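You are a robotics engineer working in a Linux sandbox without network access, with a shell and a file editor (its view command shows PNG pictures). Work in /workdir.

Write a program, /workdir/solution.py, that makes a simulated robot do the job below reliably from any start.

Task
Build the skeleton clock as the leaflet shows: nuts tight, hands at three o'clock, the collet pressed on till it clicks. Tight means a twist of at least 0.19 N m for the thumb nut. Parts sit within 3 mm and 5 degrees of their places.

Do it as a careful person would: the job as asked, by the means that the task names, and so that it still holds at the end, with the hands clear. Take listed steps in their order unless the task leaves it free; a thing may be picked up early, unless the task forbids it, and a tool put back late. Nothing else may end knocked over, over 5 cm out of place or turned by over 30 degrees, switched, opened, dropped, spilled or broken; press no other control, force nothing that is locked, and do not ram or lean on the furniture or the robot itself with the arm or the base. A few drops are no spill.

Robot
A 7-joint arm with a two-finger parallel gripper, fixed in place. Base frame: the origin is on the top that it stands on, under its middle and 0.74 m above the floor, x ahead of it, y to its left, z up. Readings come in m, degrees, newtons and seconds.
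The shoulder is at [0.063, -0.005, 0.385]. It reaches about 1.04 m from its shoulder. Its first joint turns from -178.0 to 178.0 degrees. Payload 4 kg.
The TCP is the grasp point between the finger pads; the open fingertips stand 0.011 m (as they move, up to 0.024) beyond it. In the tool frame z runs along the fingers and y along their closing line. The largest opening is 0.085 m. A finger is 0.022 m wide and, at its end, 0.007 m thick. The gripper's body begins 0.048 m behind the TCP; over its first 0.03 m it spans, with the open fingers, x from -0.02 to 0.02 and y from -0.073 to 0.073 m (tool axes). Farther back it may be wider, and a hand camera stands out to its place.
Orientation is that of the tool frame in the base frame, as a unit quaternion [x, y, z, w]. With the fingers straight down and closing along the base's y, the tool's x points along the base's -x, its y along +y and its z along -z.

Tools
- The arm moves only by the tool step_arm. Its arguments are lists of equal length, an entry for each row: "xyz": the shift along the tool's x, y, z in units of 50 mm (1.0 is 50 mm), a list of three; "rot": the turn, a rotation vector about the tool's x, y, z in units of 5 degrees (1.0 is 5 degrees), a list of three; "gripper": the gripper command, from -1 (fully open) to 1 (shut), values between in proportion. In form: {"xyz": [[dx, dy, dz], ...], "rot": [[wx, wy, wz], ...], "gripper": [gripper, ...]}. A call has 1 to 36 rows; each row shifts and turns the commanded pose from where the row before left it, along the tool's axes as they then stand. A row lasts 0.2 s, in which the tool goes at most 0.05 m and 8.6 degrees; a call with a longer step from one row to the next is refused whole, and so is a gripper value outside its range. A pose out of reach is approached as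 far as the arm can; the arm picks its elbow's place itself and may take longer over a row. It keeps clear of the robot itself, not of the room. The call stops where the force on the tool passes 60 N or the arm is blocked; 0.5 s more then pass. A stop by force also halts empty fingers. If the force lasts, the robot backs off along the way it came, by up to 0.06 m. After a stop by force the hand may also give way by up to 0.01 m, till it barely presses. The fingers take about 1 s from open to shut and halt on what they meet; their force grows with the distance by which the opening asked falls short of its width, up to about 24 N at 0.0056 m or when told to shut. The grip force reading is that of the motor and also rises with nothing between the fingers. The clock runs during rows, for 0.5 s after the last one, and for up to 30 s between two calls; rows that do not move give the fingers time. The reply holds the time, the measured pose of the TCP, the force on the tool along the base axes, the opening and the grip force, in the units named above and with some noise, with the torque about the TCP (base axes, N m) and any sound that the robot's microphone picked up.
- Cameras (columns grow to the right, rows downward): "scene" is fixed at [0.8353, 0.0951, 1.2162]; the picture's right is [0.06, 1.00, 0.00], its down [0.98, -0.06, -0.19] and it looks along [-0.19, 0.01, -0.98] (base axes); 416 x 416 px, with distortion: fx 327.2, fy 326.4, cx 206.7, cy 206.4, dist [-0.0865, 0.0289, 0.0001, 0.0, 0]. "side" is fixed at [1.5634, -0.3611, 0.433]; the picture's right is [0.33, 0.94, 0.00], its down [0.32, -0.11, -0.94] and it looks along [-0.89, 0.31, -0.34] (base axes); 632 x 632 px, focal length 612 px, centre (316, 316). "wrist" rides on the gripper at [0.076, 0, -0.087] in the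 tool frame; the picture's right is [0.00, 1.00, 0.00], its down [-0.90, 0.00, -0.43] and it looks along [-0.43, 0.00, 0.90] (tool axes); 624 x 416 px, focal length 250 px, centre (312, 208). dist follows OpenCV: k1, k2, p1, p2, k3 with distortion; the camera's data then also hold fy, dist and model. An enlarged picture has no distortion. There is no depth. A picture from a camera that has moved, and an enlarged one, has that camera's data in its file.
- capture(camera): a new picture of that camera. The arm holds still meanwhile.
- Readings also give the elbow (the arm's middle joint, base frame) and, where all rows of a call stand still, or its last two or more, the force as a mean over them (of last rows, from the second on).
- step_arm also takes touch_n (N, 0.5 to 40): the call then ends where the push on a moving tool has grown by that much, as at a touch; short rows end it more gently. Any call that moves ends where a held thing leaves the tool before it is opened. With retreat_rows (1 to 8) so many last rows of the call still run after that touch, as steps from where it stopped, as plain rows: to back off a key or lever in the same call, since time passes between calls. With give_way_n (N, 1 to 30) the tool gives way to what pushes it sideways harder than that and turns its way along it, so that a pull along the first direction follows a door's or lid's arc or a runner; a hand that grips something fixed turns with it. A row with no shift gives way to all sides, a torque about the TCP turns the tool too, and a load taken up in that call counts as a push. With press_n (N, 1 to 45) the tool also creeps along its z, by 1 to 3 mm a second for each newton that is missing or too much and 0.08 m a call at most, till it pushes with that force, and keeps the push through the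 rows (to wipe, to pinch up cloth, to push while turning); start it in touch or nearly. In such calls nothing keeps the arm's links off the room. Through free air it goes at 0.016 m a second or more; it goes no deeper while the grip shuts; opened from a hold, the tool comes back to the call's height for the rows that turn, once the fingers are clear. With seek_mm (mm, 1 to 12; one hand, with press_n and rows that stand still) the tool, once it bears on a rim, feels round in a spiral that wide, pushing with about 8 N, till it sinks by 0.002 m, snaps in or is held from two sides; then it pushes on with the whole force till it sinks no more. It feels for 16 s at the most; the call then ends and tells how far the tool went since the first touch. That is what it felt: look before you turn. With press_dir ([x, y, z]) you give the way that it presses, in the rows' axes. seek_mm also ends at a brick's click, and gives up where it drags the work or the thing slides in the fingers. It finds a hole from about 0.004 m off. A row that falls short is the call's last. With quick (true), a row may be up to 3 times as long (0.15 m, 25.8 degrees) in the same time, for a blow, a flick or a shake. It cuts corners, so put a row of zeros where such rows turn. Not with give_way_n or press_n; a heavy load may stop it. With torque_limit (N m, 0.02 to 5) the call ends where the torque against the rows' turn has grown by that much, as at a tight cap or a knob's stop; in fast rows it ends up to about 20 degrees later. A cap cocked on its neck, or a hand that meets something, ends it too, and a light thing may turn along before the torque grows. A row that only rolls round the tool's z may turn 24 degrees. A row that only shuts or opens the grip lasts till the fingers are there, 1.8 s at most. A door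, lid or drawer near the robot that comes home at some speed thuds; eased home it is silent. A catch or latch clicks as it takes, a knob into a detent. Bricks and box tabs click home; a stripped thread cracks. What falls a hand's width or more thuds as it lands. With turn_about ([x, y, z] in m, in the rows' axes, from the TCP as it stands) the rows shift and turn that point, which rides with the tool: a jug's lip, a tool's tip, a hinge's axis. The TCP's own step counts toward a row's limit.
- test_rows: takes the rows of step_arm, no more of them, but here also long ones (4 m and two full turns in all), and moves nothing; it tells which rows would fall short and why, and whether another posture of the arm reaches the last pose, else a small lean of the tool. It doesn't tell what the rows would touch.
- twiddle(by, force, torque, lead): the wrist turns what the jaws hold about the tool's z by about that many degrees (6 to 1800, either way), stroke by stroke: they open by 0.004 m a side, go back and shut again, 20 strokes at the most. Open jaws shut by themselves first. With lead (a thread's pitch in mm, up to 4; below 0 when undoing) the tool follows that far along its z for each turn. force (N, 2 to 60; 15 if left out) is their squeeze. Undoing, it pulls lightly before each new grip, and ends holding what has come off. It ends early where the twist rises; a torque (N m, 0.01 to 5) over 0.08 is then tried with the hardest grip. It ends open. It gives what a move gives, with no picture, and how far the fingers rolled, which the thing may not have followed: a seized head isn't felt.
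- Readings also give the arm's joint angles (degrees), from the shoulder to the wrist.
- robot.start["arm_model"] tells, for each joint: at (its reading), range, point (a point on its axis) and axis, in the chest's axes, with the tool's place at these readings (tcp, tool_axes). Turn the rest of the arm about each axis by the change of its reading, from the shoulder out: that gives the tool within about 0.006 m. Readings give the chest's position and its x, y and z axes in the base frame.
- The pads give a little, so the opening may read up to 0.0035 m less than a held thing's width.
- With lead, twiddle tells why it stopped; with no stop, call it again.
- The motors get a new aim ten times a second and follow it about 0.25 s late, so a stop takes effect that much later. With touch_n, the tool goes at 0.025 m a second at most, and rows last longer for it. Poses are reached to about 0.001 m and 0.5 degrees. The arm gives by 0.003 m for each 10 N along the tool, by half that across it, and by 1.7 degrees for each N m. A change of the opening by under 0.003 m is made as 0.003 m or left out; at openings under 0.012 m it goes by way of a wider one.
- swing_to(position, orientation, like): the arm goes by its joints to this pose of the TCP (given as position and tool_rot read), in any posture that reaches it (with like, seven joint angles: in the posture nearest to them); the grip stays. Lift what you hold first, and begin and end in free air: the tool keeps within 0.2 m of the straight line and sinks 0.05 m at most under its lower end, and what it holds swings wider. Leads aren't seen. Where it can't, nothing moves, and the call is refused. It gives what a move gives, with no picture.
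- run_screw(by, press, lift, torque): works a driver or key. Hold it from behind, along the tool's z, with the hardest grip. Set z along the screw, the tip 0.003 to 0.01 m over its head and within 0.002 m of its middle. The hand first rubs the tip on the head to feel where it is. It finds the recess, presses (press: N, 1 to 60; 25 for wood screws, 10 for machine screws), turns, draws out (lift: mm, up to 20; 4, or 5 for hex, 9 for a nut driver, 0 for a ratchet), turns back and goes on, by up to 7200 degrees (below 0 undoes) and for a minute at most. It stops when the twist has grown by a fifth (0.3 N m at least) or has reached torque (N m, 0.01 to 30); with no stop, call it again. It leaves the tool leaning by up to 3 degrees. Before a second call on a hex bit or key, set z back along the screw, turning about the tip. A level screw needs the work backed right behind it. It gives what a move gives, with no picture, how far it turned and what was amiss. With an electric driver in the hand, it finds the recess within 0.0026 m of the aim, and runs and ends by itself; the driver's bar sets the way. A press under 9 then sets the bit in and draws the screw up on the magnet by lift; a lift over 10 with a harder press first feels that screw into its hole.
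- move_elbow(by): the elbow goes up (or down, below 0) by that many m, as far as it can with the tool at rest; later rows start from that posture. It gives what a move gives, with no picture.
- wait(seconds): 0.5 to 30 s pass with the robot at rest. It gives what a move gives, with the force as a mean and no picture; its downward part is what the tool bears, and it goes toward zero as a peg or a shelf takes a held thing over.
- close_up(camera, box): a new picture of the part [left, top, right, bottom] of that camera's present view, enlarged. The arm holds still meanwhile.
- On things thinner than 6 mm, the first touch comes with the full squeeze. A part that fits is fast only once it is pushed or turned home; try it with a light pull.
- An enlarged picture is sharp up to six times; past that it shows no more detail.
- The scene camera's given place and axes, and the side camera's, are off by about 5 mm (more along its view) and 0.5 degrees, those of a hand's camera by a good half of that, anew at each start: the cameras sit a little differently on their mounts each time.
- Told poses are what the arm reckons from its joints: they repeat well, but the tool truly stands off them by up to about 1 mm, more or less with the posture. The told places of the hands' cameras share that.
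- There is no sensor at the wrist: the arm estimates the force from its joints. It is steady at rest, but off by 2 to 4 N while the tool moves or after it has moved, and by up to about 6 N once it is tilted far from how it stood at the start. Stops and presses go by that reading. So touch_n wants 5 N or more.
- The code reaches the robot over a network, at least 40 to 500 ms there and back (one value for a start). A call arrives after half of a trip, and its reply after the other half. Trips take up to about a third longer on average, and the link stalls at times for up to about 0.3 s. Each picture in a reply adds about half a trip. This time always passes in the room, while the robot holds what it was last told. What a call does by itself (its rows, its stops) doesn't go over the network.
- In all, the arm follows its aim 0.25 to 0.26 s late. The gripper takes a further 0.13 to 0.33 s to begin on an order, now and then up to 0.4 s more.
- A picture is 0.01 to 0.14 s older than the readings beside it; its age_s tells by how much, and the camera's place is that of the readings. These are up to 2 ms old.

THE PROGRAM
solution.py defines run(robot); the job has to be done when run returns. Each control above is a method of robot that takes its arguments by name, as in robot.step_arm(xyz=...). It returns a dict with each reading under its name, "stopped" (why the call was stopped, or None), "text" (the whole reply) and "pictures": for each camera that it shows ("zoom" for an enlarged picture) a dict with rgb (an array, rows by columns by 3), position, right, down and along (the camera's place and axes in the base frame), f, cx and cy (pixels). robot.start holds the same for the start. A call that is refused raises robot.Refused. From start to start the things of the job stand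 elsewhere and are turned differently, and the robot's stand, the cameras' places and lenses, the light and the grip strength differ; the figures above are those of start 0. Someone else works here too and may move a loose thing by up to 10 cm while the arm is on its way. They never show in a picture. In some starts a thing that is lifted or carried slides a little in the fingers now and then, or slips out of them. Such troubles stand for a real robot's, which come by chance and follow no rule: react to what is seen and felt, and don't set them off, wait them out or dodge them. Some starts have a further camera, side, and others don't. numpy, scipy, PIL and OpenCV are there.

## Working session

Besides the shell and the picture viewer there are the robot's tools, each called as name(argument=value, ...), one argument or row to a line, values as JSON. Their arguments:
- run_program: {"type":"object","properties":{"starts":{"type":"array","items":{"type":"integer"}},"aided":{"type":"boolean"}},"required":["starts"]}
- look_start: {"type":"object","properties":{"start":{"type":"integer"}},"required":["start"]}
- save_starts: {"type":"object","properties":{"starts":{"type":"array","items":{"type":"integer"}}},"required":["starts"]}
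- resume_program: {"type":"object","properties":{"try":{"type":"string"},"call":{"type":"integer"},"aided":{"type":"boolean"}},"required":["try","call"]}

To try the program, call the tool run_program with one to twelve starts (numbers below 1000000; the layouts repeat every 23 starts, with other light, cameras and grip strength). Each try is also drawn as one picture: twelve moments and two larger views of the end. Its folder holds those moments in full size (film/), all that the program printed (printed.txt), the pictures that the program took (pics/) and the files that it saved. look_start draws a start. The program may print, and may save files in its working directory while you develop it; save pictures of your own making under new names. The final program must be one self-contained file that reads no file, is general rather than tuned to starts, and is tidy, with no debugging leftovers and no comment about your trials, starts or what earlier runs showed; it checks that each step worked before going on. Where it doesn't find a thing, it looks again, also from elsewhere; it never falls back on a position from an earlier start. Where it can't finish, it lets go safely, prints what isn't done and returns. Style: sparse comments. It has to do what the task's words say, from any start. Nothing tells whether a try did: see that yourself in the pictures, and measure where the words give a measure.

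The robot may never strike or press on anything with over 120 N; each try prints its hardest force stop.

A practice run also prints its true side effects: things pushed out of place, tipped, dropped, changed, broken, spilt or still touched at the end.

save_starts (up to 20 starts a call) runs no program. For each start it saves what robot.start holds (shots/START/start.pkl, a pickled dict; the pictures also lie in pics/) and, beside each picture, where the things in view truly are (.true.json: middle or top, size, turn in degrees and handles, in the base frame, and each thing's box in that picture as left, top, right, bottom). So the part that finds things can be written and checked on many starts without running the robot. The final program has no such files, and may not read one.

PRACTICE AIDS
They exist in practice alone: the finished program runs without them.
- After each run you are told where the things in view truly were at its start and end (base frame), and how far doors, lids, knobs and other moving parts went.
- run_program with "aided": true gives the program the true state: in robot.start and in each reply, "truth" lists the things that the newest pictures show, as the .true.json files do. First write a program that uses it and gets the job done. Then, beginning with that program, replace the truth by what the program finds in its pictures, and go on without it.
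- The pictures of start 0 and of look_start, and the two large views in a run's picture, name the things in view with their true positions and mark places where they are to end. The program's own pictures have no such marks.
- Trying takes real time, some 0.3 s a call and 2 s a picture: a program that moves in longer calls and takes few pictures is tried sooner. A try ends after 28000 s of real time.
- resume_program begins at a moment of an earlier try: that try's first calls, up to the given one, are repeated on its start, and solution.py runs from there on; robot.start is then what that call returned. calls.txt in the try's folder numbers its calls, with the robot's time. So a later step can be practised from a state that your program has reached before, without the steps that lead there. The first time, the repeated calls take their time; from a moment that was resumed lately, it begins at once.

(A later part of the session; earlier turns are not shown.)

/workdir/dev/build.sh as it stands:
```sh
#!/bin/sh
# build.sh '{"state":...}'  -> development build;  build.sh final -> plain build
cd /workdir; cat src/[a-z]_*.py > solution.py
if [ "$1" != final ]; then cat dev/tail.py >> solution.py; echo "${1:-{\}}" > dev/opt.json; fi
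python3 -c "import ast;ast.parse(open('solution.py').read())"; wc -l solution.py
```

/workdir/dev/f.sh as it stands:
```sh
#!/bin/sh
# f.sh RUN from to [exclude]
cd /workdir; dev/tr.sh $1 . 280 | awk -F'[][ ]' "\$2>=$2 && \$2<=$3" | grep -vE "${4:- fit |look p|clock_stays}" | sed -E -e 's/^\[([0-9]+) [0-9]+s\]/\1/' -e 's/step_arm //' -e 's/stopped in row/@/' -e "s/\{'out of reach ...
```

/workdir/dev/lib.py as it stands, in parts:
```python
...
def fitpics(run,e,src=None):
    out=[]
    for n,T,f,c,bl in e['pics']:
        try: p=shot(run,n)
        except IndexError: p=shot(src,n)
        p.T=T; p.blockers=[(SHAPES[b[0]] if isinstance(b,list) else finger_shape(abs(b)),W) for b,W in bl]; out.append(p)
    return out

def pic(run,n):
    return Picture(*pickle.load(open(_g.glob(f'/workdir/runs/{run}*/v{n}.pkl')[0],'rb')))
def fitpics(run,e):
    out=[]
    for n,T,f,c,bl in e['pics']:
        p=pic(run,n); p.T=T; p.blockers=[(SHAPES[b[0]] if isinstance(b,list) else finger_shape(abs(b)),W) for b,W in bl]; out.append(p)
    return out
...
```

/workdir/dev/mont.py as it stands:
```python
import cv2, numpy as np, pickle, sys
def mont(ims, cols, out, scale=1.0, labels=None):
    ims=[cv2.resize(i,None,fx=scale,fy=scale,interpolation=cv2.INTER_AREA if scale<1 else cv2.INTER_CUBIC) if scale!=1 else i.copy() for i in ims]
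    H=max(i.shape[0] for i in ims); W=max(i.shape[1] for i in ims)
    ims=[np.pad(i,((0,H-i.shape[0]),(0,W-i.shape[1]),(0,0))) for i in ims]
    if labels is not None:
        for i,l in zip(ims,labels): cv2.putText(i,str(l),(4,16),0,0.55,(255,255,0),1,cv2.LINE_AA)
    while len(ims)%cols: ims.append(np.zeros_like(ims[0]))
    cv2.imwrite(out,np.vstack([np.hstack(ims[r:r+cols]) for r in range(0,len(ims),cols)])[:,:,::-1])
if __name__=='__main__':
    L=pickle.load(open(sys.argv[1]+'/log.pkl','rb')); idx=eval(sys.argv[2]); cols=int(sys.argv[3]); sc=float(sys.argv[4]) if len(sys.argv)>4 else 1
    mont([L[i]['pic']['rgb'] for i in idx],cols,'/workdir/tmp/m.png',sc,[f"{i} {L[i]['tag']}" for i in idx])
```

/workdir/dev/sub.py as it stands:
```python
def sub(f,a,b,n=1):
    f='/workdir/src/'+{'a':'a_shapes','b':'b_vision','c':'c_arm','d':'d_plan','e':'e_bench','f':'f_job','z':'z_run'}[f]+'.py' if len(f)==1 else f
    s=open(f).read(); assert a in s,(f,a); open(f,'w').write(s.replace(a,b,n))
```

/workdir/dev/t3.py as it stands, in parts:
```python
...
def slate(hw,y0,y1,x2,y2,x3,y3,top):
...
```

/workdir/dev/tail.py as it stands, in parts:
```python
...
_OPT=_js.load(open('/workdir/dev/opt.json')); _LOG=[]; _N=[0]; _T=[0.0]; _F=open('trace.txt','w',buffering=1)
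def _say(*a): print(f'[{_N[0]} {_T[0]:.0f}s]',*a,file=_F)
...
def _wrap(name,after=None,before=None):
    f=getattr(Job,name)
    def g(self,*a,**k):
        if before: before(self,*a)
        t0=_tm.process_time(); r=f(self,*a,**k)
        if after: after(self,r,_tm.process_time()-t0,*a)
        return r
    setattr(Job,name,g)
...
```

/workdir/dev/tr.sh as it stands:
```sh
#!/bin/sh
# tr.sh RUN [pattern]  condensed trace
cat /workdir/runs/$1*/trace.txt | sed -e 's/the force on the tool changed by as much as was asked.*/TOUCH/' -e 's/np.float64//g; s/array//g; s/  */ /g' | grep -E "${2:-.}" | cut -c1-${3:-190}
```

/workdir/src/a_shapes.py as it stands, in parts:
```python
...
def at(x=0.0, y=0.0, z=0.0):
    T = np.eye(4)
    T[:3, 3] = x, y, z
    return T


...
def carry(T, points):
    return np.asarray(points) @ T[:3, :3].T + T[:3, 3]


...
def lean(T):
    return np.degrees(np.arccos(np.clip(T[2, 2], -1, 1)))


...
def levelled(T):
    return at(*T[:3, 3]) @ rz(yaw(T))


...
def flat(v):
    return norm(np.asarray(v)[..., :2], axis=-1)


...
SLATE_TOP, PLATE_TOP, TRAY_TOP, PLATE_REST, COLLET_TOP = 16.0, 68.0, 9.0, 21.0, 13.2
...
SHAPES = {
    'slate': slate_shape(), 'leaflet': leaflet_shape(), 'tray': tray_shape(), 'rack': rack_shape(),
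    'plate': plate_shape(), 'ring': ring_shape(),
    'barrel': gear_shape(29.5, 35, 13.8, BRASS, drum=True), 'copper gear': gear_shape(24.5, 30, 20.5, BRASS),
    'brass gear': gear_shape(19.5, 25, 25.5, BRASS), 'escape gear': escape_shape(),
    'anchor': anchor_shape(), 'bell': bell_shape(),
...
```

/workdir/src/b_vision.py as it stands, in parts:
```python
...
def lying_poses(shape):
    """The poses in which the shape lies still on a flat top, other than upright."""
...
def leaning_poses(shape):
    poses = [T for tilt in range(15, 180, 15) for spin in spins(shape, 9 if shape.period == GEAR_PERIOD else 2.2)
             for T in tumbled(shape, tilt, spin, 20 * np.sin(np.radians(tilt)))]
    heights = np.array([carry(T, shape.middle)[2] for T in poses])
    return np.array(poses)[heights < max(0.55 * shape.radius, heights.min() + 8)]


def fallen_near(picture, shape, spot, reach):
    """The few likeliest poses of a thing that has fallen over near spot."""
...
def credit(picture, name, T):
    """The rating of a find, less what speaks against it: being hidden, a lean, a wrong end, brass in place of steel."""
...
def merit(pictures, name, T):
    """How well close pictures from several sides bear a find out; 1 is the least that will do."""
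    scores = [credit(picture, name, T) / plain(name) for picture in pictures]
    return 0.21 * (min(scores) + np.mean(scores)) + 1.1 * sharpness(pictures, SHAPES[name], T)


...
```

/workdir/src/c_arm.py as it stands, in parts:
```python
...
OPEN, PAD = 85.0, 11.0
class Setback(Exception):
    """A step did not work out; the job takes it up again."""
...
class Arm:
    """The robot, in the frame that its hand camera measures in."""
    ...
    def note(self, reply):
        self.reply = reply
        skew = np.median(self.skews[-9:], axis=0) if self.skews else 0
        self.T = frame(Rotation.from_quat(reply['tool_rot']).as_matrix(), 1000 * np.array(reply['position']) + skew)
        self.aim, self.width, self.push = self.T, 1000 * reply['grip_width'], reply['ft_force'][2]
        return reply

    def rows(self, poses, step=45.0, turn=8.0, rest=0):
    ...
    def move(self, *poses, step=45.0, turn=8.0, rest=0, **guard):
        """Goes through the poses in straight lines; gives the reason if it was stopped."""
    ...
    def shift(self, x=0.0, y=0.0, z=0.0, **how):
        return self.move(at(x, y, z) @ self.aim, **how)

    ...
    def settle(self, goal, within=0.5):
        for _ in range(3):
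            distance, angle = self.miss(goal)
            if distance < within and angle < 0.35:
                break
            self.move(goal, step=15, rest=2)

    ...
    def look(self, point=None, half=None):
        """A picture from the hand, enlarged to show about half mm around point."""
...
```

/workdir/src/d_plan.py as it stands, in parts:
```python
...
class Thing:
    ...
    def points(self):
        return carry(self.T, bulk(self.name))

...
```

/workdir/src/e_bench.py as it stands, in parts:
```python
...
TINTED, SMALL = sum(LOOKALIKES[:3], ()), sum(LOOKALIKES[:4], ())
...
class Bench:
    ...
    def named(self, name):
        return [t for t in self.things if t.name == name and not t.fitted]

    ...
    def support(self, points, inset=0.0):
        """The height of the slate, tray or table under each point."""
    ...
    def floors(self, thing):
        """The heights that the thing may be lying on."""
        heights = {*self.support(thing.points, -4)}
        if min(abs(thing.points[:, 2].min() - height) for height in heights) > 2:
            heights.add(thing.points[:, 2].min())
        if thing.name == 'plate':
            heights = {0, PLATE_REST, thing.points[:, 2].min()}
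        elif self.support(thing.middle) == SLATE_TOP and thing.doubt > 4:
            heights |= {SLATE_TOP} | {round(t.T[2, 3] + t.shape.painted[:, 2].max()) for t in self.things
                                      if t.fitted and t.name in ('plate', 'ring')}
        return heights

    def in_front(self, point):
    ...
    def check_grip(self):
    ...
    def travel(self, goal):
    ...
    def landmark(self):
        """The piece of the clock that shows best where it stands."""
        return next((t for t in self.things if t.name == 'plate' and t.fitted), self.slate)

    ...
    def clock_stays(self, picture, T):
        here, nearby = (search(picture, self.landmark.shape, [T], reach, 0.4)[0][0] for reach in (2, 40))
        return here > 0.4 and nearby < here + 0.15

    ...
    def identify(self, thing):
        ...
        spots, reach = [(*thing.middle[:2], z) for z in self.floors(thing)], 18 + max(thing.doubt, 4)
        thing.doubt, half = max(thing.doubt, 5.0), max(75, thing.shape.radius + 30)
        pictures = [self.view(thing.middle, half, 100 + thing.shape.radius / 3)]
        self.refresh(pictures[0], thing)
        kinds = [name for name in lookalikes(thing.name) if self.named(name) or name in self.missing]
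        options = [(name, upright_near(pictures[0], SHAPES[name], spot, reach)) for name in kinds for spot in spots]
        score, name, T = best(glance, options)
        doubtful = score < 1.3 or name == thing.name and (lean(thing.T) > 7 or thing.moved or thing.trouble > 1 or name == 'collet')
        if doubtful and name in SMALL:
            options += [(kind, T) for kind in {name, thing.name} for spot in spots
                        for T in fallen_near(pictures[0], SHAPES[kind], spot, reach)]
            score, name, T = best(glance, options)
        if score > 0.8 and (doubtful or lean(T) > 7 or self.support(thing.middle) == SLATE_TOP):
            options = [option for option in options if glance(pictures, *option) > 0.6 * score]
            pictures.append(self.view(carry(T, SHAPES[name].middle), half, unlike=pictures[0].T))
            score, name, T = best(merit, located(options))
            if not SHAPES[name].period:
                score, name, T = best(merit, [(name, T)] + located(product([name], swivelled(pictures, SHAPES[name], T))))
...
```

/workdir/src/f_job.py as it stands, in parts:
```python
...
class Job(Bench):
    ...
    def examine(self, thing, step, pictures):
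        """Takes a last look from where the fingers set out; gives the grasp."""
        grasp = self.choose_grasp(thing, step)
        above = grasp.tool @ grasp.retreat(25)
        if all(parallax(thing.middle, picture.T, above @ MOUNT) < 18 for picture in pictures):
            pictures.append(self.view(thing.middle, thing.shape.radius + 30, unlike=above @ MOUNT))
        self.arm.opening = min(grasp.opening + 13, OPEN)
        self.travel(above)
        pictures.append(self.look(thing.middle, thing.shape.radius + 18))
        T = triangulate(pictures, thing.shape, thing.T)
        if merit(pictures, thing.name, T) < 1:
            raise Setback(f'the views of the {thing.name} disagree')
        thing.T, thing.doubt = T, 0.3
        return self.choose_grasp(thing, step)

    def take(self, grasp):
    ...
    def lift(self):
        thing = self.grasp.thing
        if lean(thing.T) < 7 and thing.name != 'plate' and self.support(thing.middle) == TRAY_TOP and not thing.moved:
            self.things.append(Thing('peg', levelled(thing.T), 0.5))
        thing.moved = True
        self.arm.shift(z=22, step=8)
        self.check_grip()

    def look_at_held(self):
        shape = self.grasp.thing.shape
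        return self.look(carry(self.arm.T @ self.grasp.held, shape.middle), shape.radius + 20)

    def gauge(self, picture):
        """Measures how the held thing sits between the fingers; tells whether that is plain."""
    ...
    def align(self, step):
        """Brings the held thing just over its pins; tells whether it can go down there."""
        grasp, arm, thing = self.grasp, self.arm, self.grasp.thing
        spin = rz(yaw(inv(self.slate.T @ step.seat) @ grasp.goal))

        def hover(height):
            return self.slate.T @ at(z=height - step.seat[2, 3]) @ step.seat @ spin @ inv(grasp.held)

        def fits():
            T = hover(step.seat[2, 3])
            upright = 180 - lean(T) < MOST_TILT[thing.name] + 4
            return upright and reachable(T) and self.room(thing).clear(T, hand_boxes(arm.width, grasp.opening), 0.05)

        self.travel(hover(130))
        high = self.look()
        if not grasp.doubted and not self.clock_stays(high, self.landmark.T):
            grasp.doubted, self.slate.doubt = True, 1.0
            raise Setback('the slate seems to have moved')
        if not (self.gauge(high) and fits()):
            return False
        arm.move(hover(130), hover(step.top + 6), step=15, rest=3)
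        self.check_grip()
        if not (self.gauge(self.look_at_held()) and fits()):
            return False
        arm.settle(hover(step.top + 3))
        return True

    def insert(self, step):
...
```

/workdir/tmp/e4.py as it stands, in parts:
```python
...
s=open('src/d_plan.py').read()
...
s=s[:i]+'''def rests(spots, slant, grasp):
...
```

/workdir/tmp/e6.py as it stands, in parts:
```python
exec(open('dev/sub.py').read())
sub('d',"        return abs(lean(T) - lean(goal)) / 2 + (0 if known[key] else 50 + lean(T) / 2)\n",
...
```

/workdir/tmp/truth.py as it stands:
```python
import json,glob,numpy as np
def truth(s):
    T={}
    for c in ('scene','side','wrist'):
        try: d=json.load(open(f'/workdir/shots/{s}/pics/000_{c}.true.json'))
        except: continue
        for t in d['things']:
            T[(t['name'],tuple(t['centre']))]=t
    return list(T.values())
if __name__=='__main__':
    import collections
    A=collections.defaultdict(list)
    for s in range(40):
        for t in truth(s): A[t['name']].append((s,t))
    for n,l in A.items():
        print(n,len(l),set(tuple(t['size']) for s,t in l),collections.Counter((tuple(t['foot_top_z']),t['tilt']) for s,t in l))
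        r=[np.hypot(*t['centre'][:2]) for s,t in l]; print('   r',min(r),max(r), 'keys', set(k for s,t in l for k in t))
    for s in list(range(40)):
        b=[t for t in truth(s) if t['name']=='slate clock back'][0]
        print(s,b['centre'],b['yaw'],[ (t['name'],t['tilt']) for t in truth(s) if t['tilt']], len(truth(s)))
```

```bash
cd /workdir; cp -r src src_033; cat > tmp/e1.py <<'EOF'
exec(open('dev/sub.py').read())
sub('f','''        self.travel(hover(130))
        high = self.look()
        if not grasp.doubted and not self.clock_stays(high, self.landmark.T):
            grasp.doubted, self.slate.doubt = True, 1.0
            raise Setback('the slate seems to have moved')
        if not (self.gauge(high) and fits()):
            return False
        arm.move(hover(130), hover(step.top + 6), step=15, rest=3)
        self.check_grip()
        if not (self.gauge(self.look_at_held()) and fits()):
            return False
        arm.settle(hover(step.top + 3))
        return True
''','''        self.travel(hover(step.top + 14))
        if not grasp.doubted and not self.clock_stays(self.look(), self.landmark.T):
            grasp.doubted, self.slate.doubt = True, 1.0
            raise Setback('the slate seems to have moved')
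        if not (self.gauge(self.look_at_held()) and fits()):
            return False
        arm.settle(hover(step.top + 3))
        return True
''')
sub('f','''            self.things.append(Thing('peg', levelled(thing.T), 0.5))
''','''            self.things.append(Thing('peg', levelled(thing.T), 0.5))
        for rack in self.named('rack') if thing.name == 'plate' and not thing.moved else ():
            if abs(thing.T[2, 3] - PLATE_REST) < 3 and flat(rack.T[:, 3] - thing.T[:, 3]) < 26:
                rack.T, rack.doubt = levelled(thing.T) @ at(z=-thing.T[2, 3]), 1.0
''')
sub('f','''        if merit(pictures, thing.name, T) < 1:
            raise''','''        if merit(pictures, thing.name, T) < 1:
            if thing.trouble > 2:
                self.things.remove(thing)
                self.mirages.append(thing)
            raise''')
sub('e','''        heights = {*self.support(thing.points, -4)}
        if min(abs(thing.points[:, 2].min() - height) for height in heights) > 2:
            heights.add(thing.points[:, 2].min())
        if thing.name == 'plate':
            heights = {0, PLATE_REST, thing.points[:, 2].min()}
        elif self.support(thing.middle) == SLATE_TOP and thing.doubt > 4:
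            heights |= {SLATE_TOP} | {round(t.T[2, 3] + t.shape.painted[:, 2].max()) for t in self.things
                                      if t.fitted and t.name in ('plate', 'ring')}
        return heights
''','''        low, heights = thing.points[:, 2].min(), {*self.support(thing.points, -4)}
        in_clock = self.support(thing.middle) == SLATE_TOP and thing.doubt > 4
        if thing.name == 'plate':
            heights = {0, PLATE_REST} | ({50, PLATE_TOP} if in_clock else set())
        elif in_clock:
            heights |= {round(t.T[2, 3] + t.shape.painted[:, 2].max()) for t in self.things
                        if t.fitted and t.name in ('plate', 'ring')}
        return heights if min(abs(low - height) for height in heights) < 2 else heights | {low}
''')
sub('e','''        if doubtful and name in SMALL:
''','''        if doubtful and (name in SMALL or score < 1.5):
''')
EOF
python3 tmp/e1.py; cat >> dev/tail.py <<'EOF'
# forced drops (practice only)
import random as _rd
_DROP=[None]; _DONE=Counter()
def _arm_drop(s,goal):
    if s.grasp and 'drop' in _OPT:
        n=s.grasp.thing.name; p=_OPT['drop'].get(n,_OPT['drop'].get('*',0)); k=len(s.left)
        if _DONE[k]<_OPT.get('times',1):
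            _DONE[k]+=1
            if _rd.random()<p: _DROP[0]=(_rd.uniform(*_OPT.get('where',(0,1.1))),s.arm.width,n)
_wrap('head_for',before=_arm_drop)
_mv=Arm.move
def _move(s,*poses,step=45.0,turn=8.0,rest=0,**guard):
    if _DROP[0] is None: return _mv(s,*poses,step=step,turn=turn,rest=rest,**guard)
    u,w,n=_DROP[0]; _DROP[0]=None; sh,tu=s.rows(poses,step,turn,8); m=len(sh)-8; k=min(int(u*m),m+3)
    g=[1.0]*k+[1-2*min(w+12,OPEN)/OPEN]*4; sh,tu=sh[:k+4],tu[:k+4]
    for i in range(0,len(sh),36): s.note(s.robot.step_arm(xyz=sh[i:i+36],rot=tu[i:i+36],gripper=g[i:i+36]))
    s.shift(); _say('FORCED',n,'%d/%d'%(k,m),s.T[:3,3],'w %.1f'%s.width); return 'dropped'
Arm.move=_move
EOF
cat dev/ev.sh
```

```text
#!/bin/sh
# ev.sh RUN : events only
cd /workdir; dev/tr.sh $1 'STEP|SETBACK|SLID|UNSURE|ASIDE|\] confirm|SOUND|REFUSED|MISSING|LEFT|Error|seek_mm|swing_to|END' 400 | sed -E -e 's/ cpu [0-9]+$//' -e 's/^\[([0-9]+) [0-9]+s\]/\1/' -e 's/confirm [a-z ]+ OK.*/ok/' -e 's/ STEP//' -e "s/step_arm.*seek_mm.*\] w [0-9.]+ \[[^]]*\].*/SEEK/" -e 's/grasp .*ASIDE/ASIDE/' -e 's/discover.*MISSING/MISSING/' -e 's/SETBACK (the )?/!/' | cut -c1-${2:-80} | tr '\n' ';' | sed -E -e 's/;[0-9]+ ok;/ ok;/g' -e 's/([0-9]+ ASIDE;)[0-9]+ ASIDE;/\1/g' -e 's/[0-9]+ ([a-z]{3})[a-z ]* ok;/\1 /g'; echo
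```

```bash
cd /workdir; cat > tmp/t1.py <<'EOF'
exec(open('dev/lib.py').read())
L=fits('032_start105')
for nm in ('plate','ring'):
    e=[e for e in L if e['name']==nm and e['who']=='triangulate'][0]
    p=fitpics('032_start105',e)[0]; sh=SHAPES[nm]
    t=time.time(); print(nm,len(lying_poses(sh)),len(leaning_poses(sh)),time.time()-t)
    m=carry(e['T'],sh.middle); t=time.time()
    R=fallen_near(p,sh,(*m[:2],e['T'][2,3]),40); print(time.time()-t,[(round(lean(T)),round(credit(p,nm,T),2)) for T in R], credit(p,nm,e['T']))
EOF
python3 tmp/t1.py
```

```text
plate 240 1372 0.10710310935974121
5.576987266540527 [(180, np.float64(0.85)), (91, np.float64(0.03)), (89, np.float64(0.04)), (90, np.float64(0.1)), (118, np.float64(0.5)), (57, np.float64(0.38)), (13, np.float64(0.7)), (165, np.float64(0.55))] 1.010878086090088Traceback (most recent call last):
  File "/workdir/tmp/t1.py", line 4, in <module>
    e=[e for e in L if e['name']==nm and e['who']=='triangulate'][0]
      ~~~~~~~~~~~~~~~~~~~~~~~~~~~~~~~~~~~~~~~~~~~~~~~~~~~~~~~~~~~^^^
IndexError: list index out of range
```

```bash
cd /workdir; dev/build.sh '{"attempts":10,"nuts":1,"drop":{"*":0.45,"pillar":0.2,"plate":0.7,"ring":0.7,"nut":0.7,"bell":0.7},"where":[0,1.1]}'
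```

```text
2313 solution.py
```

run_program(
  starts=[100,101,103,104],
)

```text
start 100: the program ran to its end; ended at 1816 s after 614 calls; force stops 0; side effects: none; picture: runs/033_start100/film.png
truly, at the start (base frame, m): slate clock back middle [0.543, -0.04, 0.054], turned 47.0 degrees; clock pillar middle [0.284, -0.131, 0.033], turned 45.0 degrees; clock pillar middle [0.364, -0.169, 0.033], turned 85.0 degrees; clock pillar middle [0.309, -0.066, 0.033], turned 75.0 degrees; clock pillar middle [0.391, -0.336, 0.033], turned 23.0 degrees; spring barrel middle [0.593, 0.164, 0.033], turned 45.0 degrees; large copper gear middle [0.66, 0.097, 0.033], turned 45.0 degrees; small brass gear middle [0.807, 0.156, 0.033], turned -138.0 degrees; steel escape gear middle [0.925, 0.25, 0.024], turned 52.0 degrees; pallet anchor middle [0.757, 0.112, 0.033], turned 45.0 degrees; pierced clock plate middle [0.258, -0.255, 0.023], turned 45.0 degrees; clock bell middle [0.349, -0.391, 0.023], turned 45.0 degrees; chapter ring middle [0.714, 0.247, 0.015], turned 45.0 degrees; hour hand middle [0.864, 0.073, 0.014], turned 132.0 degrees; minute hand middle [0.857, 0.176, 0.014], turned 45.0 degrees; thumb nut middle [0.39, -0.237, 0.015], turned -135.0 degrees
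truly, at the end (base frame, m): slate clock back middle [0.543, -0.041, 0.054], turned 47.0 degrees; clock pillar middle [0.668, -0.077, 0.04], turned 77.0 degrees; clock pillar middle [0.543, 0.038, 0.04], turned 132.0 degrees; clock pillar middle [0.464, -0.047, 0.04], turned 92.0 degrees; clock pillar middle [0.589, -0.163, 0.04], turned 40.0 degrees; spring barrel middle [0.602, -0.095, 0.04], turned 17.0 degrees; large copper gear middle [0.569, -0.066, 0.04], turned 32.0 degrees; small brass gear middle [0.563, -0.027, 0.04], turned -156.0 degrees; steel escape gear middle [0.529, -0.028, 0.04], turned 16.0 degrees; pallet anchor middle [0.509, -0.01, 0.04], turned 47.0 degrees; pierced clock plate middle [0.566, -0.063, 0.066], turned 47.0 degrees; clock bell middle [0.467, 0.03, 0.05], turned 26.0 degrees; chapter ring middle [0.57, -0.066, 0.074], turned 47.0 degrees; hour hand middle [0.58, -0.054, 0.084], turned -42.0 degrees; minute hand middle [0.55, -0.048, 0.093], turned 47.0 degrees; thumb nut middle [0.39, -0.237, 0.015], turned -135.0 degrees

start 101: the program ran to its end; ended at 1419 s after 580 calls; force stops 0; side effects: none; picture: runs/033_start101/film.png
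truly, at the start (base frame, m): slate clock back middle [0.524, -0.111, 0.054], turned 45.0 degrees; clock pillar middle [0.169, -0.143, 0.024], turned 82.0 degrees; clock pillar middle [0.333, -0.251, 0.033], turned 45.0 degrees; clock pillar middle [0.301, -0.175, 0.033], turned -27.0 degrees; clock pillar middle [0.376, -0.209, 0.033], turned 45.0 degrees; spring barrel middle [0.61, 0.102, 0.033], turned 48.0 degrees; large copper gear middle [0.68, 0.039, 0.033], turned 48.0 degrees; small brass gear middle [0.741, -0.029, 0.033], turned 48.0 degrees; steel escape gear middle [0.729, -0.14, 0.024], turned 171.0 degrees; pallet anchor middle [0.775, 0.035, 0.033], turned 90.0 degrees; pierced clock plate middle [0.258, -0.326, 0.023], turned 45.0 degrees; clock bell middle [0.349, -0.462, 0.023], turned 45.0 degrees; chapter ring middle [0.727, 0.192, 0.015], turned 48.0 degrees; hour hand middle [0.869, 0.003, 0.014], turned -95.0 degrees; minute hand middle [0.873, 0.128, 0.014], turned 48.0 degrees; thumb nut middle [0.39, -0.308, 0.015], turned -135.0 degrees
truly, at the end (base frame, m): slate clock back middle [0.524, -0.111, 0.054], turned 45.0 degrees; clock pillar middle [0.647, -0.153, 0.04], turned 141.0 degrees; clock pillar middle [0.564, -0.235, 0.04], turned 48.0 degrees; clock pillar middle [0.528, -0.032, 0.04], turned 17.0 degrees; clock pillar middle [0.445, -0.113, 0.04], turned 75.0 degrees; spring barrel middle [0.58, -0.168, 0.04], turned 14.0 degrees; large copper gear middle [0.549, -0.137, 0.04], turned 118.0 degrees; small brass gear middle [0.545, -0.098, 0.04], turned -27.0 degrees; steel escape gear middle [0.511, -0.098, 0.04], turned 159.0 degrees; pallet anchor middle [0.492, -0.079, 0.04], turned 45.0 degrees; pierced clock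 plate middle [0.546, -0.133, 0.066], turned 45.0 degrees; clock bell middle [0.451, -0.037, 0.05], turned 3.0 degrees; chapter ring middle [0.549, -0.137, 0.074], turned 45.0 degrees; hour hand middle [0.561, -0.126, 0.084], turned -45.0 degrees; minute hand middle [0.531, -0.118, 0.094], turned 44.0 degrees; thumb nut middle [0.39, -0.308, 0.015], turned -135.0 degrees

start 103: the program ran to its end; ended at 2082 s after 668 calls; force stops 0; side effects: none; picture: runs/033_start103/film.png
truly, at the start (base frame, m): slate clock back middle [0.545, -0.071, 0.054], turned -124.0 degrees; clock pillar middle [0.304, -0.097, 0.033], turned 133.0 degrees; clock pillar middle [0.347, -0.221, 0.033], turned 48.0 degrees; clock pillar middle [0.193, -0.116, 0.007], turned 47.0 degrees; clock pillar middle [0.347, -0.155, 0.033], turned -166.0 degrees; spring barrel middle [0.593, 0.164, 0.033], turned 45.0 degrees; large copper gear middle [0.66, 0.097, 0.033], turned 45.0 degrees; small brass gear middle [0.716, 0.026, 0.033], turned 45.0 degrees; steel escape gear middle [0.944, 0.192, 0.024], turned -68.0 degrees; pallet anchor middle [0.757, 0.113, 0.033], turned 45.0 degrees; pierced clock plate middle [0.25, -0.264, 0.023], turned 46.0 degrees; clock bell middle [0.343, -0.398, 0.023], turned 46.0 degrees; chapter ring middle [0.693, 0.241, 0.015], turned -137.0 degrees; hour hand middle [0.863, 0.073, 0.014], turned 114.0 degrees; minute hand middle [0.857, 0.176, 0.014], turned 45.0 degrees; thumb nut middle [0.381, -0.243, 0.015], turned -134.0 degrees
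truly, at the end (base frame, m): slate clock back middle [0.545, -0.071, 0.054], turned -124.0 degrees; clock pillar middle [0.482, 0.042, 0.04], turned 173.0 degrees; clock pillar middle [0.556, -0.15, 0.04], turned 59.0 degrees; clock pillar middle [0.417, -0.053, 0.04], turned -14.0 degrees; clock pillar middle [0.622, -0.054, 0.04], turned -124.0 degrees; spring barrel middle [0.479, -0.026, 0.04], turned 39.0 degrees; large copper gear middle [0.515, -0.051, 0.04], turned -35.0 degrees; small brass gear middle [0.527, -0.088, 0.04], turned 26.0 degrees; steel escape gear middle [0.56, -0.082, 0.04], turned -177.0 degrees; pallet anchor middle [0.583, -0.097, 0.04], turned -124.0 degrees; pierced clock plate middle [0.52, -0.054, 0.066], turned -124.0 degrees; clock bell middle [0.631, -0.129, 0.05], turned 142.0 degrees; chapter ring middle [0.515, -0.051, 0.074], turned -124.0 degrees; hour hand middle [0.508, -0.063, 0.098], turned 147.0 degrees; minute hand middle [0.857, 0.176, 0.014], turned 45.0 degrees; thumb nut middle [0.381, -0.243, 0.015], turned -134.0 degrees
Not done: hour hand, minute hand, collet

start 104: the program ran to its end; ended at 1584 s after 605 calls; force stops 0; side effects: none; picture: runs/033_start104/film.png
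truly, at the start (base frame, m): slate clock back middle [0.497, -0.023, 0.054], turned 63.0 degrees; clock pillar middle [0.183, -0.052, 0.008], turned -134.0 degrees; clock pillar middle [0.305, -0.109, 0.033], turned 114.0 degrees; clock pillar middle [0.255, -0.055, 0.033], turned 161.0 degrees; clock pillar middle [0.358, -0.124, 0.033], turned 28.0 degrees; spring barrel middle [0.557, 0.199, 0.033], turned 45.0 degrees; large copper gear middle [0.616, 0.12, 0.033], turned -74.0 degrees; small brass gear middle [0.681, 0.062, 0.033], turned 45.0 degrees; steel escape gear middle [0.813, 0.307, 0.024], turned 77.0 degrees; pallet anchor middle [0.752, 0.191, 0.033], turned -52.0 degrees; pierced clock plate middle [0.223, -0.22, 0.023], turned 45.0 degrees; clock bell middle [0.313, -0.356, 0.023], turned 45.0 degrees; chapter ring middle [0.679, 0.283, 0.015], turned 45.0 degrees; hour hand middle [0.769, 0.061, 0.014], turned -66.0 degrees; minute hand middle [0.821, 0.211, 0.014], turned 45.0 degrees; thumb nut middle [0.392, -0.232, 0.015], turned -172.0 degrees
truly, at the end (base frame, m): slate clock back middle [0.497, -0.023, 0.054], turned 63.0 degrees; clock pillar middle [0.628, -0.024, 0.04], turned -165.0 degrees; clock pillar middle [0.476, 0.052, 0.04], turned 162.0 degrees; clock pillar middle [0.575, -0.127, 0.04], turned 149.0 degrees; clock pillar middle [0.424, -0.051, 0.04], turned 61.0 degrees; spring barrel middle [0.569, -0.059, 0.04], turned 3.0 degrees; large copper gear middle [0.53, -0.04, 0.04], turned -140.0 degrees; small brass gear middle [0.513, -0.005, 0.04], turned 37.0 degrees; steel escape gear middle [0.481, -0.015, 0.04], turned 44.0 degrees; pallet anchor middle [0.457, -0.002, 0.04], turned 65.0 degrees; pierced clock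 plate middle [0.525, -0.038, 0.066], turned 63.0 degrees; clock bell middle [0.405, 0.023, 0.05], turned 134.0 degrees; chapter ring middle [0.53, -0.04, 0.074], turned 63.0 degrees; hour hand middle [0.537, -0.026, 0.084], turned -26.0 degrees; minute hand middle [0.516, -0.015, 0.082], turned -92.0 degrees; thumb nut middle [0.392, -0.232, 0.015], turned -172.0 degrees
Not done: minute hand, collet
```

```bash
cd /workdir; sed -i "s/|swing_to|END'/|swing_to|END|FORCED'/" dev/ev.sh; for s in 100 101 103 104; do echo "== $s"; dev/ev.sh 033_start$s 60 | sed -E 's/(;[0-9]+ ![a-z ]+ is not where it was)+/;GONE/g'; done
```

```text
== 100
pil pil pil pil 98 barrel;108 FORCED barrel 9/19 [600.1 -20.7 180.7] w 0.0;108 !barrel slipped out;bar cop bra 179 escape gear;190 FORCED escape gear 8/32 [794.5 127.5 136.6] w 0.0;190 !escape gear slipped out;190 escape gear;GONE ok;anc pla 257 bell;271 FORCED bell 26/31 [468. 30.1 147.2] w 0.0;271 !bell slipped out;271 bell;287 ASIDE;289 !views of the bell disagree;289 bell;GONE;417 gauged bell [-0.6 0.8 -3.2] [-1.8 -4.1 0.9] 0.70 SLID  ok;nut 447 ring;463 FORCED ring 5/25 [652.7 110.7 100.9] w 0.0;463 !ring slipped out;463 ring;GONE;467 MISSING ['ring'] ok;499 hour hand;511 FORCED hour hand 5/26 [791.1 29.3 111.7] w 0.0;511 !hour hand slipped out;511 hour hand;GONE;517 MISSING ['hour hand'];521 ASIDE;535 gauged hour hand [-10. 0.1 8.2] [ -0. -15.1 -0. ] 0.69 S;hou min 582 collet;611 SOUND snap ok;614 END cpu 358 mem 406;
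== 101
pil pil 57 pillar;74 !pillar slipped out;74 pillar;pil bar 127 copper gear;138 FORCED copper gear 5/18 [615. -57.8 131.3] w 0.0;138 !copper gear slipped out;cop 171 brass gear;185 FORCED brass gear 4/15 [642.6 -69.6 119.2] w 0.0;185 !brass gear slipped out;185 brass gear;201 ASIDE;bra 239 escape gear;252 FORCED escape gear 14/16 [510.4 -97.5 144.2] w 0.0;252 !escape gear slipped out;252 escape gear;anc 288 plate;299 FORCED plate 22/25 [ 565.1 -151.8 143.3] w 0.0;299 !plate slipped out;pla 331 bell;343 FORCED bell 10/31 [ 411.7 -250.5 118.8] w 0.0;343 !bell slipped out;343 bell;GONE;363 MISSING ['nut'];363 MISSING ['bell'];GONE ok;392 nut;405 FORCED nut 2/19 [ 435.3 -200.3 100. ] w 0.0;405 !nut slipped out;405 nut;420 ASIDE;nut 459 ring;474 FORCED ring 13/27 [632.7 -50.4 135. ] w 0.0;474 !ring slipped out;rin hou min 551 collet;577 SOUND snap ok;580 END cpu 456 mem 411;
== 103
0 pillar;11 MISSING ['pillar'] ok;pil pil 79 pillar;83 ASIDE;98 pillar;106 swing_to 0 {'position': [0.4071053092307313, -0.41366399 ok;bar 142 copper gear;152 !copper gear slipped out;cop bra 203 escape gear;216 FORCED escape gear 25/42 [683.9 -22.2 137.7] w 0.0;216 !escape gear slipped out;esc 250 anchor;262 SOUND thud;263 FORCED anchor 26/43 [636.3 -47.6 155.5] w 0.0;263 !anchor slipped out;263 anchor;GONE;281 MISSING ['anchor'];285 ASIDE;303 anchor;307 ASIDE;323 anchor;331 swing_to 0 {'position': [0.4071053092307313, -0.41366399 ok;pla 373 bell;390 !bell slipped out;bel 411 nut;420 SOUND thud;421 FORCED nut 8/17 [ 578.2 -111.2 120.5] w 0.0;421 !nut slipped out;421 nut;GONE;439 MISSING ['nut'];443 ASIDE;nut 480 ring;496 FORCED ring 24/25 [495.5 -38.5 151.6] w 0.0;496 !ring slipped out;496 ring;513 hour hand;526 FORCED hour hand 27/26 [512.5 -53.3 151. ] w 0.0;526 !hour hand slipped out;526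 hour hand;542 ASIDE;544 !views of the hour hand disagree;544 hour hand;GONE;552 MISSING ['hour hand'];552 MISSING ['hour hand'];562 MISSING ['hour hand'];562 MISSING ['hour hand'];GONE;595 MISSING ['hour hand'];595 MISSING ['hour hand'];GONE;623 MISSING ['hour hand'];623 MISSING ['hour hand'];GONE;644 MISSING ['hour hand'];644 MISSING ['hour hand'];646 MISSING ['hour hand'];646 MISSING ['hour hand'];648 MISSING ['hour hand'];648 MISSING ['hour hand'];650 MISSING ['hour hand'];650 MISSING ['hour hand'];652 MISSING ['hour hand'];652 MISSING ['hour hand'];654 MISSING ['hour hand'];654 MISSING ['hour hand'];656 MISSING ['hour hand'];656 MISSING ['hour hand'];658 MISSING ['hour hand'];658 MISSING ['hour hand'];660 MISSING ['hour hand'];660 MISSING ['hour hand'];662 MISSING ['hour hand'];662 MISSING ['hour hand'];664 MISSING ['hour hand'];664 MISSING ['hour hand'];666 MISSING ['hour hand'];666 MISSING ['hour hand'];668 END cpu 711 mem 422;
== 104
0 pillar;11 MISSING ['pillar'] ok;pil pil pil 111 barrel;123 SOUND thud;124 FORCED barrel 14/21 [569.3 -44.7 186. ] w 0.0;124 !barrel slipped out;bar 156 copper gear;165 SOUND thud;166 FORCED copper gear 11/16 [530.4 -41. 175.8] w 0.0;166 !copper gear slipped out;cop 203 brass gear;216 FORCED brass gear 13/13 [514.8 -6.4 140.5] w 0.0;216 !brass gear slipped out;216 brass gear;esc anc pla 290 bell;308 FORCED bell 23/27 [406.3 22.5 128.9] w 0.0;308 !bell slipped out;308 bell;GONE;342 gauged bell [ 0.3 0.3 -1.8] [ -0.2 -27.9 -0.1] 0.72 SLID;348 !no rest for the bell here;348 bell held;bel nut 408 ring;421 FORCED ring 9/25 [626.5 83.5 120.1] w 0.0;421 !ring slipped out;rin hou 461 minute hand;473 FORCED minute hand 28/28 [528.3 -41.1 151.8] w 0.0;473 !minute hand slipped out;473 minute hand;495 !fingers met something beside the minute hand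;495 minute hand;GONE;501 MISSING ['minute hand'];501 MISSING ['minute hand'];511 MISSING ['minute hand'];511 MISSING ['minute hand'];GONE;537 MISSING ['minute hand'];537 MISSING ['minute hand'];GONE;564 MISSING ['minute hand'];564 MISSING ['minute hand'];GONE;581 MISSING ['minute hand'];581 MISSING ['minute hand'];583 MISSING ['minute hand'];583 MISSING ['minute hand'];585 MISSING ['minute hand'];585 MISSING ['minute hand'];587 MISSING ['minute hand'];587 MISSING ['minute hand'];589 MISSING ['minute hand'];589 MISSING ['minute hand'];591 MISSING ['minute hand'];591 MISSING ['minute hand'];593 MISSING ['minute hand'];593 MISSING ['minute hand'];595 MISSING ['minute hand'];595 MISSING ['minute hand'];597 MISSING ['minute hand'];597 MISSING ['minute hand'];599 MISSING ['minute hand'];599 MISSING ['minute hand'];601 MISSING ['minute hand'];601 MISSING ['minute hand'];603 MISSING ['minute hand'];603 MISSING ['minute hand'];605 END cpu 431 mem 430;
```

```bash
cd /workdir; dev/f.sh 033_start103 537 551 'fit (fallen|triang|upright|attempt|<genexpr|refresh)' 190; echo; dev/f.sh 033_start104 484 500 'fit (fallen|triang|upright|attempt|<genexpr|refresh)' 190; cat tmp/mont.py dev/mont.py 2>/dev/null | head -20
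```

```text
537 8 [539. -68.6 208.9] F [ 0.6 0.5 -0.4] w 40.2 [-14 44 -11 81 8 68 -6] 
538 look p538 f 340
538 clock_stays True 0.84 0.84
538 clock_stays True 0.83 0.83
538 clock_stays True 0.84 0.84
538 clock_stays True 0.86 0.86
538 clock_stays True 0.84 0.84
538 clock_stays True 0.87 0.87
538 seating [2.5 1.1 0. ] [ 0.4 -2.4 3. ] drift [-0.4 10.9]
539 13 [552.1 23.4 128.3] F [-2. -1.7 -2.5] w 60.1 [ 0 45 -4 96 4 39 -43] 
540 look p540 f 560
541 12 [ 427.8 -117.6 190.9] F [ 0.7 -0.7 -1. ] w 60.1 [-21 29 -4 116 3 36 -23] 
542 look p542 f 543
542 identified 22s hour hand [509.8 -56.2 112.8] lean 136 0.79 2
542 grasp 4.2s cost 68.6 [ -5.1 462.4 122.6 -120.3 45. -0. ] -> [-83.4 354.5 39.1 -1.2 -51. -0. ] hold at [-0. 0. -4.5] ASIDE
543 21 [535.7 -20.4 148.2] F [ 0.9 -0.8 -1.8] w 33.9 [ 33 69 41 66 -5 84 -128] 
544 look p544 f 883
544 SETBACK the views of the hour hand disagree
544 STEP hour hand cpu 468
545 move_elbow 0 {'by': 0.2} [536.1 -20.4 148.3] F [ 0.7 0.9 -1.7] w 33.9 [ 17 64 6 65 23 87 -147] OOR 'row 1'}
546 21 [ 437.5 -115.7 207.9] F [-0.5 2. -0.4] w 60.1 [-41 32 -34 112 25 44 -44] 
547 look p547 f 560
548 move_elbow 0 {'by': 0.2} [ 437.2 -115.7 207.8] F [-3. -1.3 -1.9] w 60.1 [-22 28 -6 112 4 40 -24] OOR 'row 1'}
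549 10 [548. 16.2 195.4] F [-1.5 0.1 -1.7] w 60.1 [ -1 38 -4 95 4 48 -43] 
550 look p550 f 540
550 SETBACK the hour hand is not where it was
551 12 [ 475.5 -140.2 229.7] F [ 0.7 1.6 -2.3] w 60.1 [-27 30 -12 103 8 48 4] 

484 look p484 f 339
485 8 [502.7 -26. 208.1] F [-0.9 -0.7 -0.3] w 40.1 [-4 39 0 90 0 62 0] 
486 look p486 f 338
486 clock_stays True 0.78 0.78
486 clock_stays True 0.73 0.73
486 clock_stays True 0.80 0.80
486 clock_stays True 0.80 0.80
486 clock_stays True 0.80 0.80
486 clock_stays True 0.76 0.76
486 seating [ 1.5 -2.8 1.6] [-1.1 -2.2 0. ] drift [ 1.6 -0.1]
486 fit review hour hand #1028 [530.4 -40.4 78.4] yaw -26.0 lean 0.0 moved [ 0.5 -0. -0.7] 0.5 score 0.85 1.00 0.93 0.94 0.83 0.96
487 12 [565. 37.6 132.1] F [-1.2 -2.1 0.4] w 60.0 [ 8 46 7 94 -8 41 -33] 
488 look p488 f 568
489 11 [474.1 -75.9 188.3] F [-0.9 1.8 -2.2] w 60.0 [ -6 32 6 109 -5 40 -16] 
490 look p490 f 540
490 identified 32s minute hand [543.6 -16.2 82.3] lean 11 0.84 2
490 grasp 0.8s cost 8.5 [ -2.1 481.8 108.7 57.3 5. -0. ] -> [ -5. 472.5 115.3 -29.6 -3.1 0. ] hold at [ 0. 0. -4.5] 
491 17 [539.7 -19.5 142.2] F [-0.9 -2.1 -1.7] w 34.8 [-17 43 -18 101 14 35 47] 
492 look p492 f 695
492 grasp 0.7s cost 7.2 [ -2.1 481.8 108.5 57.3 5. -0. ] -> [ -5. 472.5 115.3 -29.1 -2.9 0. ] hold at [-0. 0. -4.5] 
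493 3 [540. -17.7 123.1] F [-1.8 0.2 -0.1] w 22.0 [-17 45 -18 102 15 33 47] 
494 4 T [541.1 -16.7 112.8] F [-0.3 -0.7 1.8] w 22.0 [-16 46 -17 102 15 32 46] @ 4: TOUCH
495 1 [539.8 -18.1 122.4] F [-0.8 0.7 -2.1] w 22.0 [-17 45 -18 102 15 33 47] 
495 SETBACK the fingers met something beside the minute hand
495 STEP minute hand cpu 268
496 11 [480.4 31.7 195.1] F [-1. -0.7 0.2] w 60.0 [ -2 32 -9 108 8 40 14] 
497 look p497 f 569
498 9 [ 499. -101.9 179. ] F [-0.1 0.7 0. ] w 60.0 [-14 36 -2 104 2 41 9] 
499 look p499 f 537
499 SETBACK the minute hand is not where it was
500 7 [ 507.8 -122.5 229.2] F [-0.6 0. 0.1] w 60.0 [-17 32 -2 98 1 50 10] 
import cv2, numpy as np, pickle, sys
def mont(ims, cols, out, scale=1.0, labels=None):
    ims=[cv2.resize(i,None,fx=scale,fy=scale,interpolation=cv2.INTER_AREA if scale<1 else cv2.INTER_CUBIC) if scale!=1 else i.copy() for i in ims]
    H=max(i.shape[0] for i in ims); W=max(i.shape[1] for i in ims)
    ims=[np.pad(i,((0,H-i.shape[0]),(0,W-i.shape[1]),(0,0))) for i in ims]
    if labels is not None:
        for i,l in zip(ims,labels): cv2.putText(i,str(l),(4,16),0,0.55,(255,255,0),1,cv2.LINE_AA)
    while len(ims)%cols: ims.append(np.zeros_like(ims[0]))
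    cv2.imwrite(out,np.vstack([np.hstack(ims[r:r+cols]) for r in range(0,len(ims),cols)])[:,:,::-1])
if __name__=='__main__':
    L=pickle.load(open(sys.argv[1]+'/log.pkl','rb')); idx=eval(sys.argv[2]); cols=int(sys.argv[3]); sc=float(sys.argv[4]) if len(sys.argv)>4 else 1
    mont([L[i]['pic']['rgb'] for i in idx],cols,'/workdir/tmp/m.png',sc,[f"{i} {L[i]['tag']}" for i in idx])
```

```bash
cd /workdir; cat > tmp/t2.py <<'EOF'
exec(open('dev/lib.py').read())
ims=[pic('033_start103',n).rgb for n in (540,542,544)]+[pic('033_start104',n).rgb for n in (488,492,497)]
ims=[cv2.resize(i,(520,347),interpolation=cv2.INTER_AREA) for i in ims]
mont(ims,3,'tmp/m.png')
EOF
python3 tmp/t2.py
```

```text
(no output)
```

View /workdir/tmp/m.png

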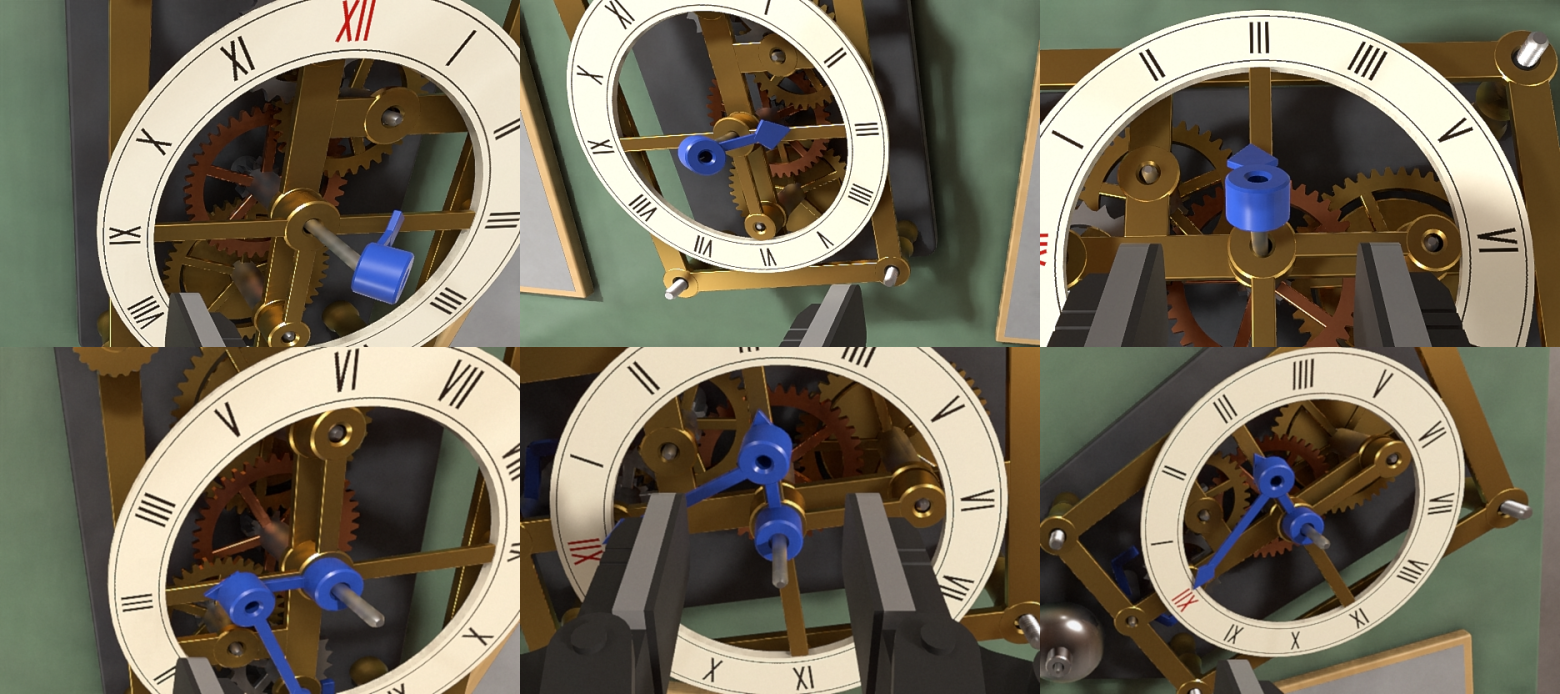

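```bash
cd /workdir; cat dev/t15.py; ls runs/033_start104/state_* runs/033_start103/state_* | tail -60 | tr '\n' ' ' | sed 's/runs.033_start//g'
```

```text
# identify on stored pictures
exec(open('/workdir/dev/lib.py').read())
def states(run): return sorted(int(f.split('_')[-1][:-4]) for f in _g.glob(f'/workdir/runs/{run}*/state_*.pkl'))
def case(run,ns,name,xy=None,ln=None):
    job=loadjob(run,max(s for s in states(run) if s<ns[0])); L=fits(run); P={}
    for e in L:
        if e['pics'][-1][0] in ns and e['pics'][-1][0] not in P: P[e['pics'][-1][0]]=fitpics(run,e)[-1]
    ps=[P[n] for n in ns]; it=iter(ps); job.view=lambda *a,**k: next(it)
    if xy is None: th=min(job.named(name),key=lambda t:norm(ps[0].project(t.middle)-(312,208)))
    else:
        th=Thing(name,at(*xy)@ry(ln or 0)); th.T=at(*(np.array(xy)-np.r_[th.middle[:2],th.points[:,2].min()]))@th.T; job.things.append(th)
    t=time.time()
    try: r=job.identify(th); msg='ok'
    except (Setback,StopIteration) as e: msg=repr(e); r=ps
    print(run[-2:],ns,name,'%.0fs'%(time.time()-t),msg,th.name,th.middle.round(1),'lean %.0f low %.1f'%(lean(th.T),th.points[:,2].min()),'merit %.2f'%merit(r,th.name,th.T),len(r),flush=True)
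    return [draw(p,[(th.shape,th.T)],180,th.middle,th.shape.radius*1.3+3) for p in ps]
if __name__=='__main__':
    R='028_start'; ims=[]
    for c in [(R+'70',(482,484),'collet'),(R+'70',(505,507),'collet'),(R+'70',(551,553),'collet'),(R+'70',(165,167),'escape gear'),
          (R+'37',(202,204),'anchor',(719,107,9),88),(R+'37',(225,227),'anchor'),(R+'56',(444,446),'nut',(239,-391,9),71),(R+'56',(448,450),'nut'),(R+'56',(488,490),'nut'),(R+'56',(420,422),'nut',(668,-127,68))]:
        ims+=case(*c)
    mont(ims,8,'/workdir/tmp/m.png',1,['']*len(ims))
103/state_122.pkl 103/state_142.pkl 103/state_152.pkl 103/state_184.pkl 103/state_203.pkl 103/state_216.pkl 103/state_250.pkl 103/state_263.pkl 103/state_303.pkl 103/state_323.pkl 103/state_353.pkl 103/state_373.pkl 103/state_390.pkl 103/state_40.pkl 103/state_411.pkl 103/state_421.pkl 103/state_457.pkl 103/state_480.pkl 103/state_496.pkl 103/state_513.pkl 103/state_526.pkl 103/state_544.pkl 103/state_61.pkl 103/state_79.pkl 103/state_98.pkl 104/state_111.pkl 104/state_124.pkl 104/state_156.pkl 104/state_166.pkl 104/state_203.pkl 104/state_216.pkl 104/state_232.pkl 104/state_253.pkl 104/state_272.pkl 104/state_290.pkl 104/state_308.pkl 104/state_361.pkl 104/state_383.pkl 104/state_408.pkl 104/state_421.pkl 104/state_441.pkl 104/state_45.pkl 104/state_461.pkl 104/state_473.pkl 104/state_495.pkl 104/state_69.pkl 104/state_90.pkl 
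```

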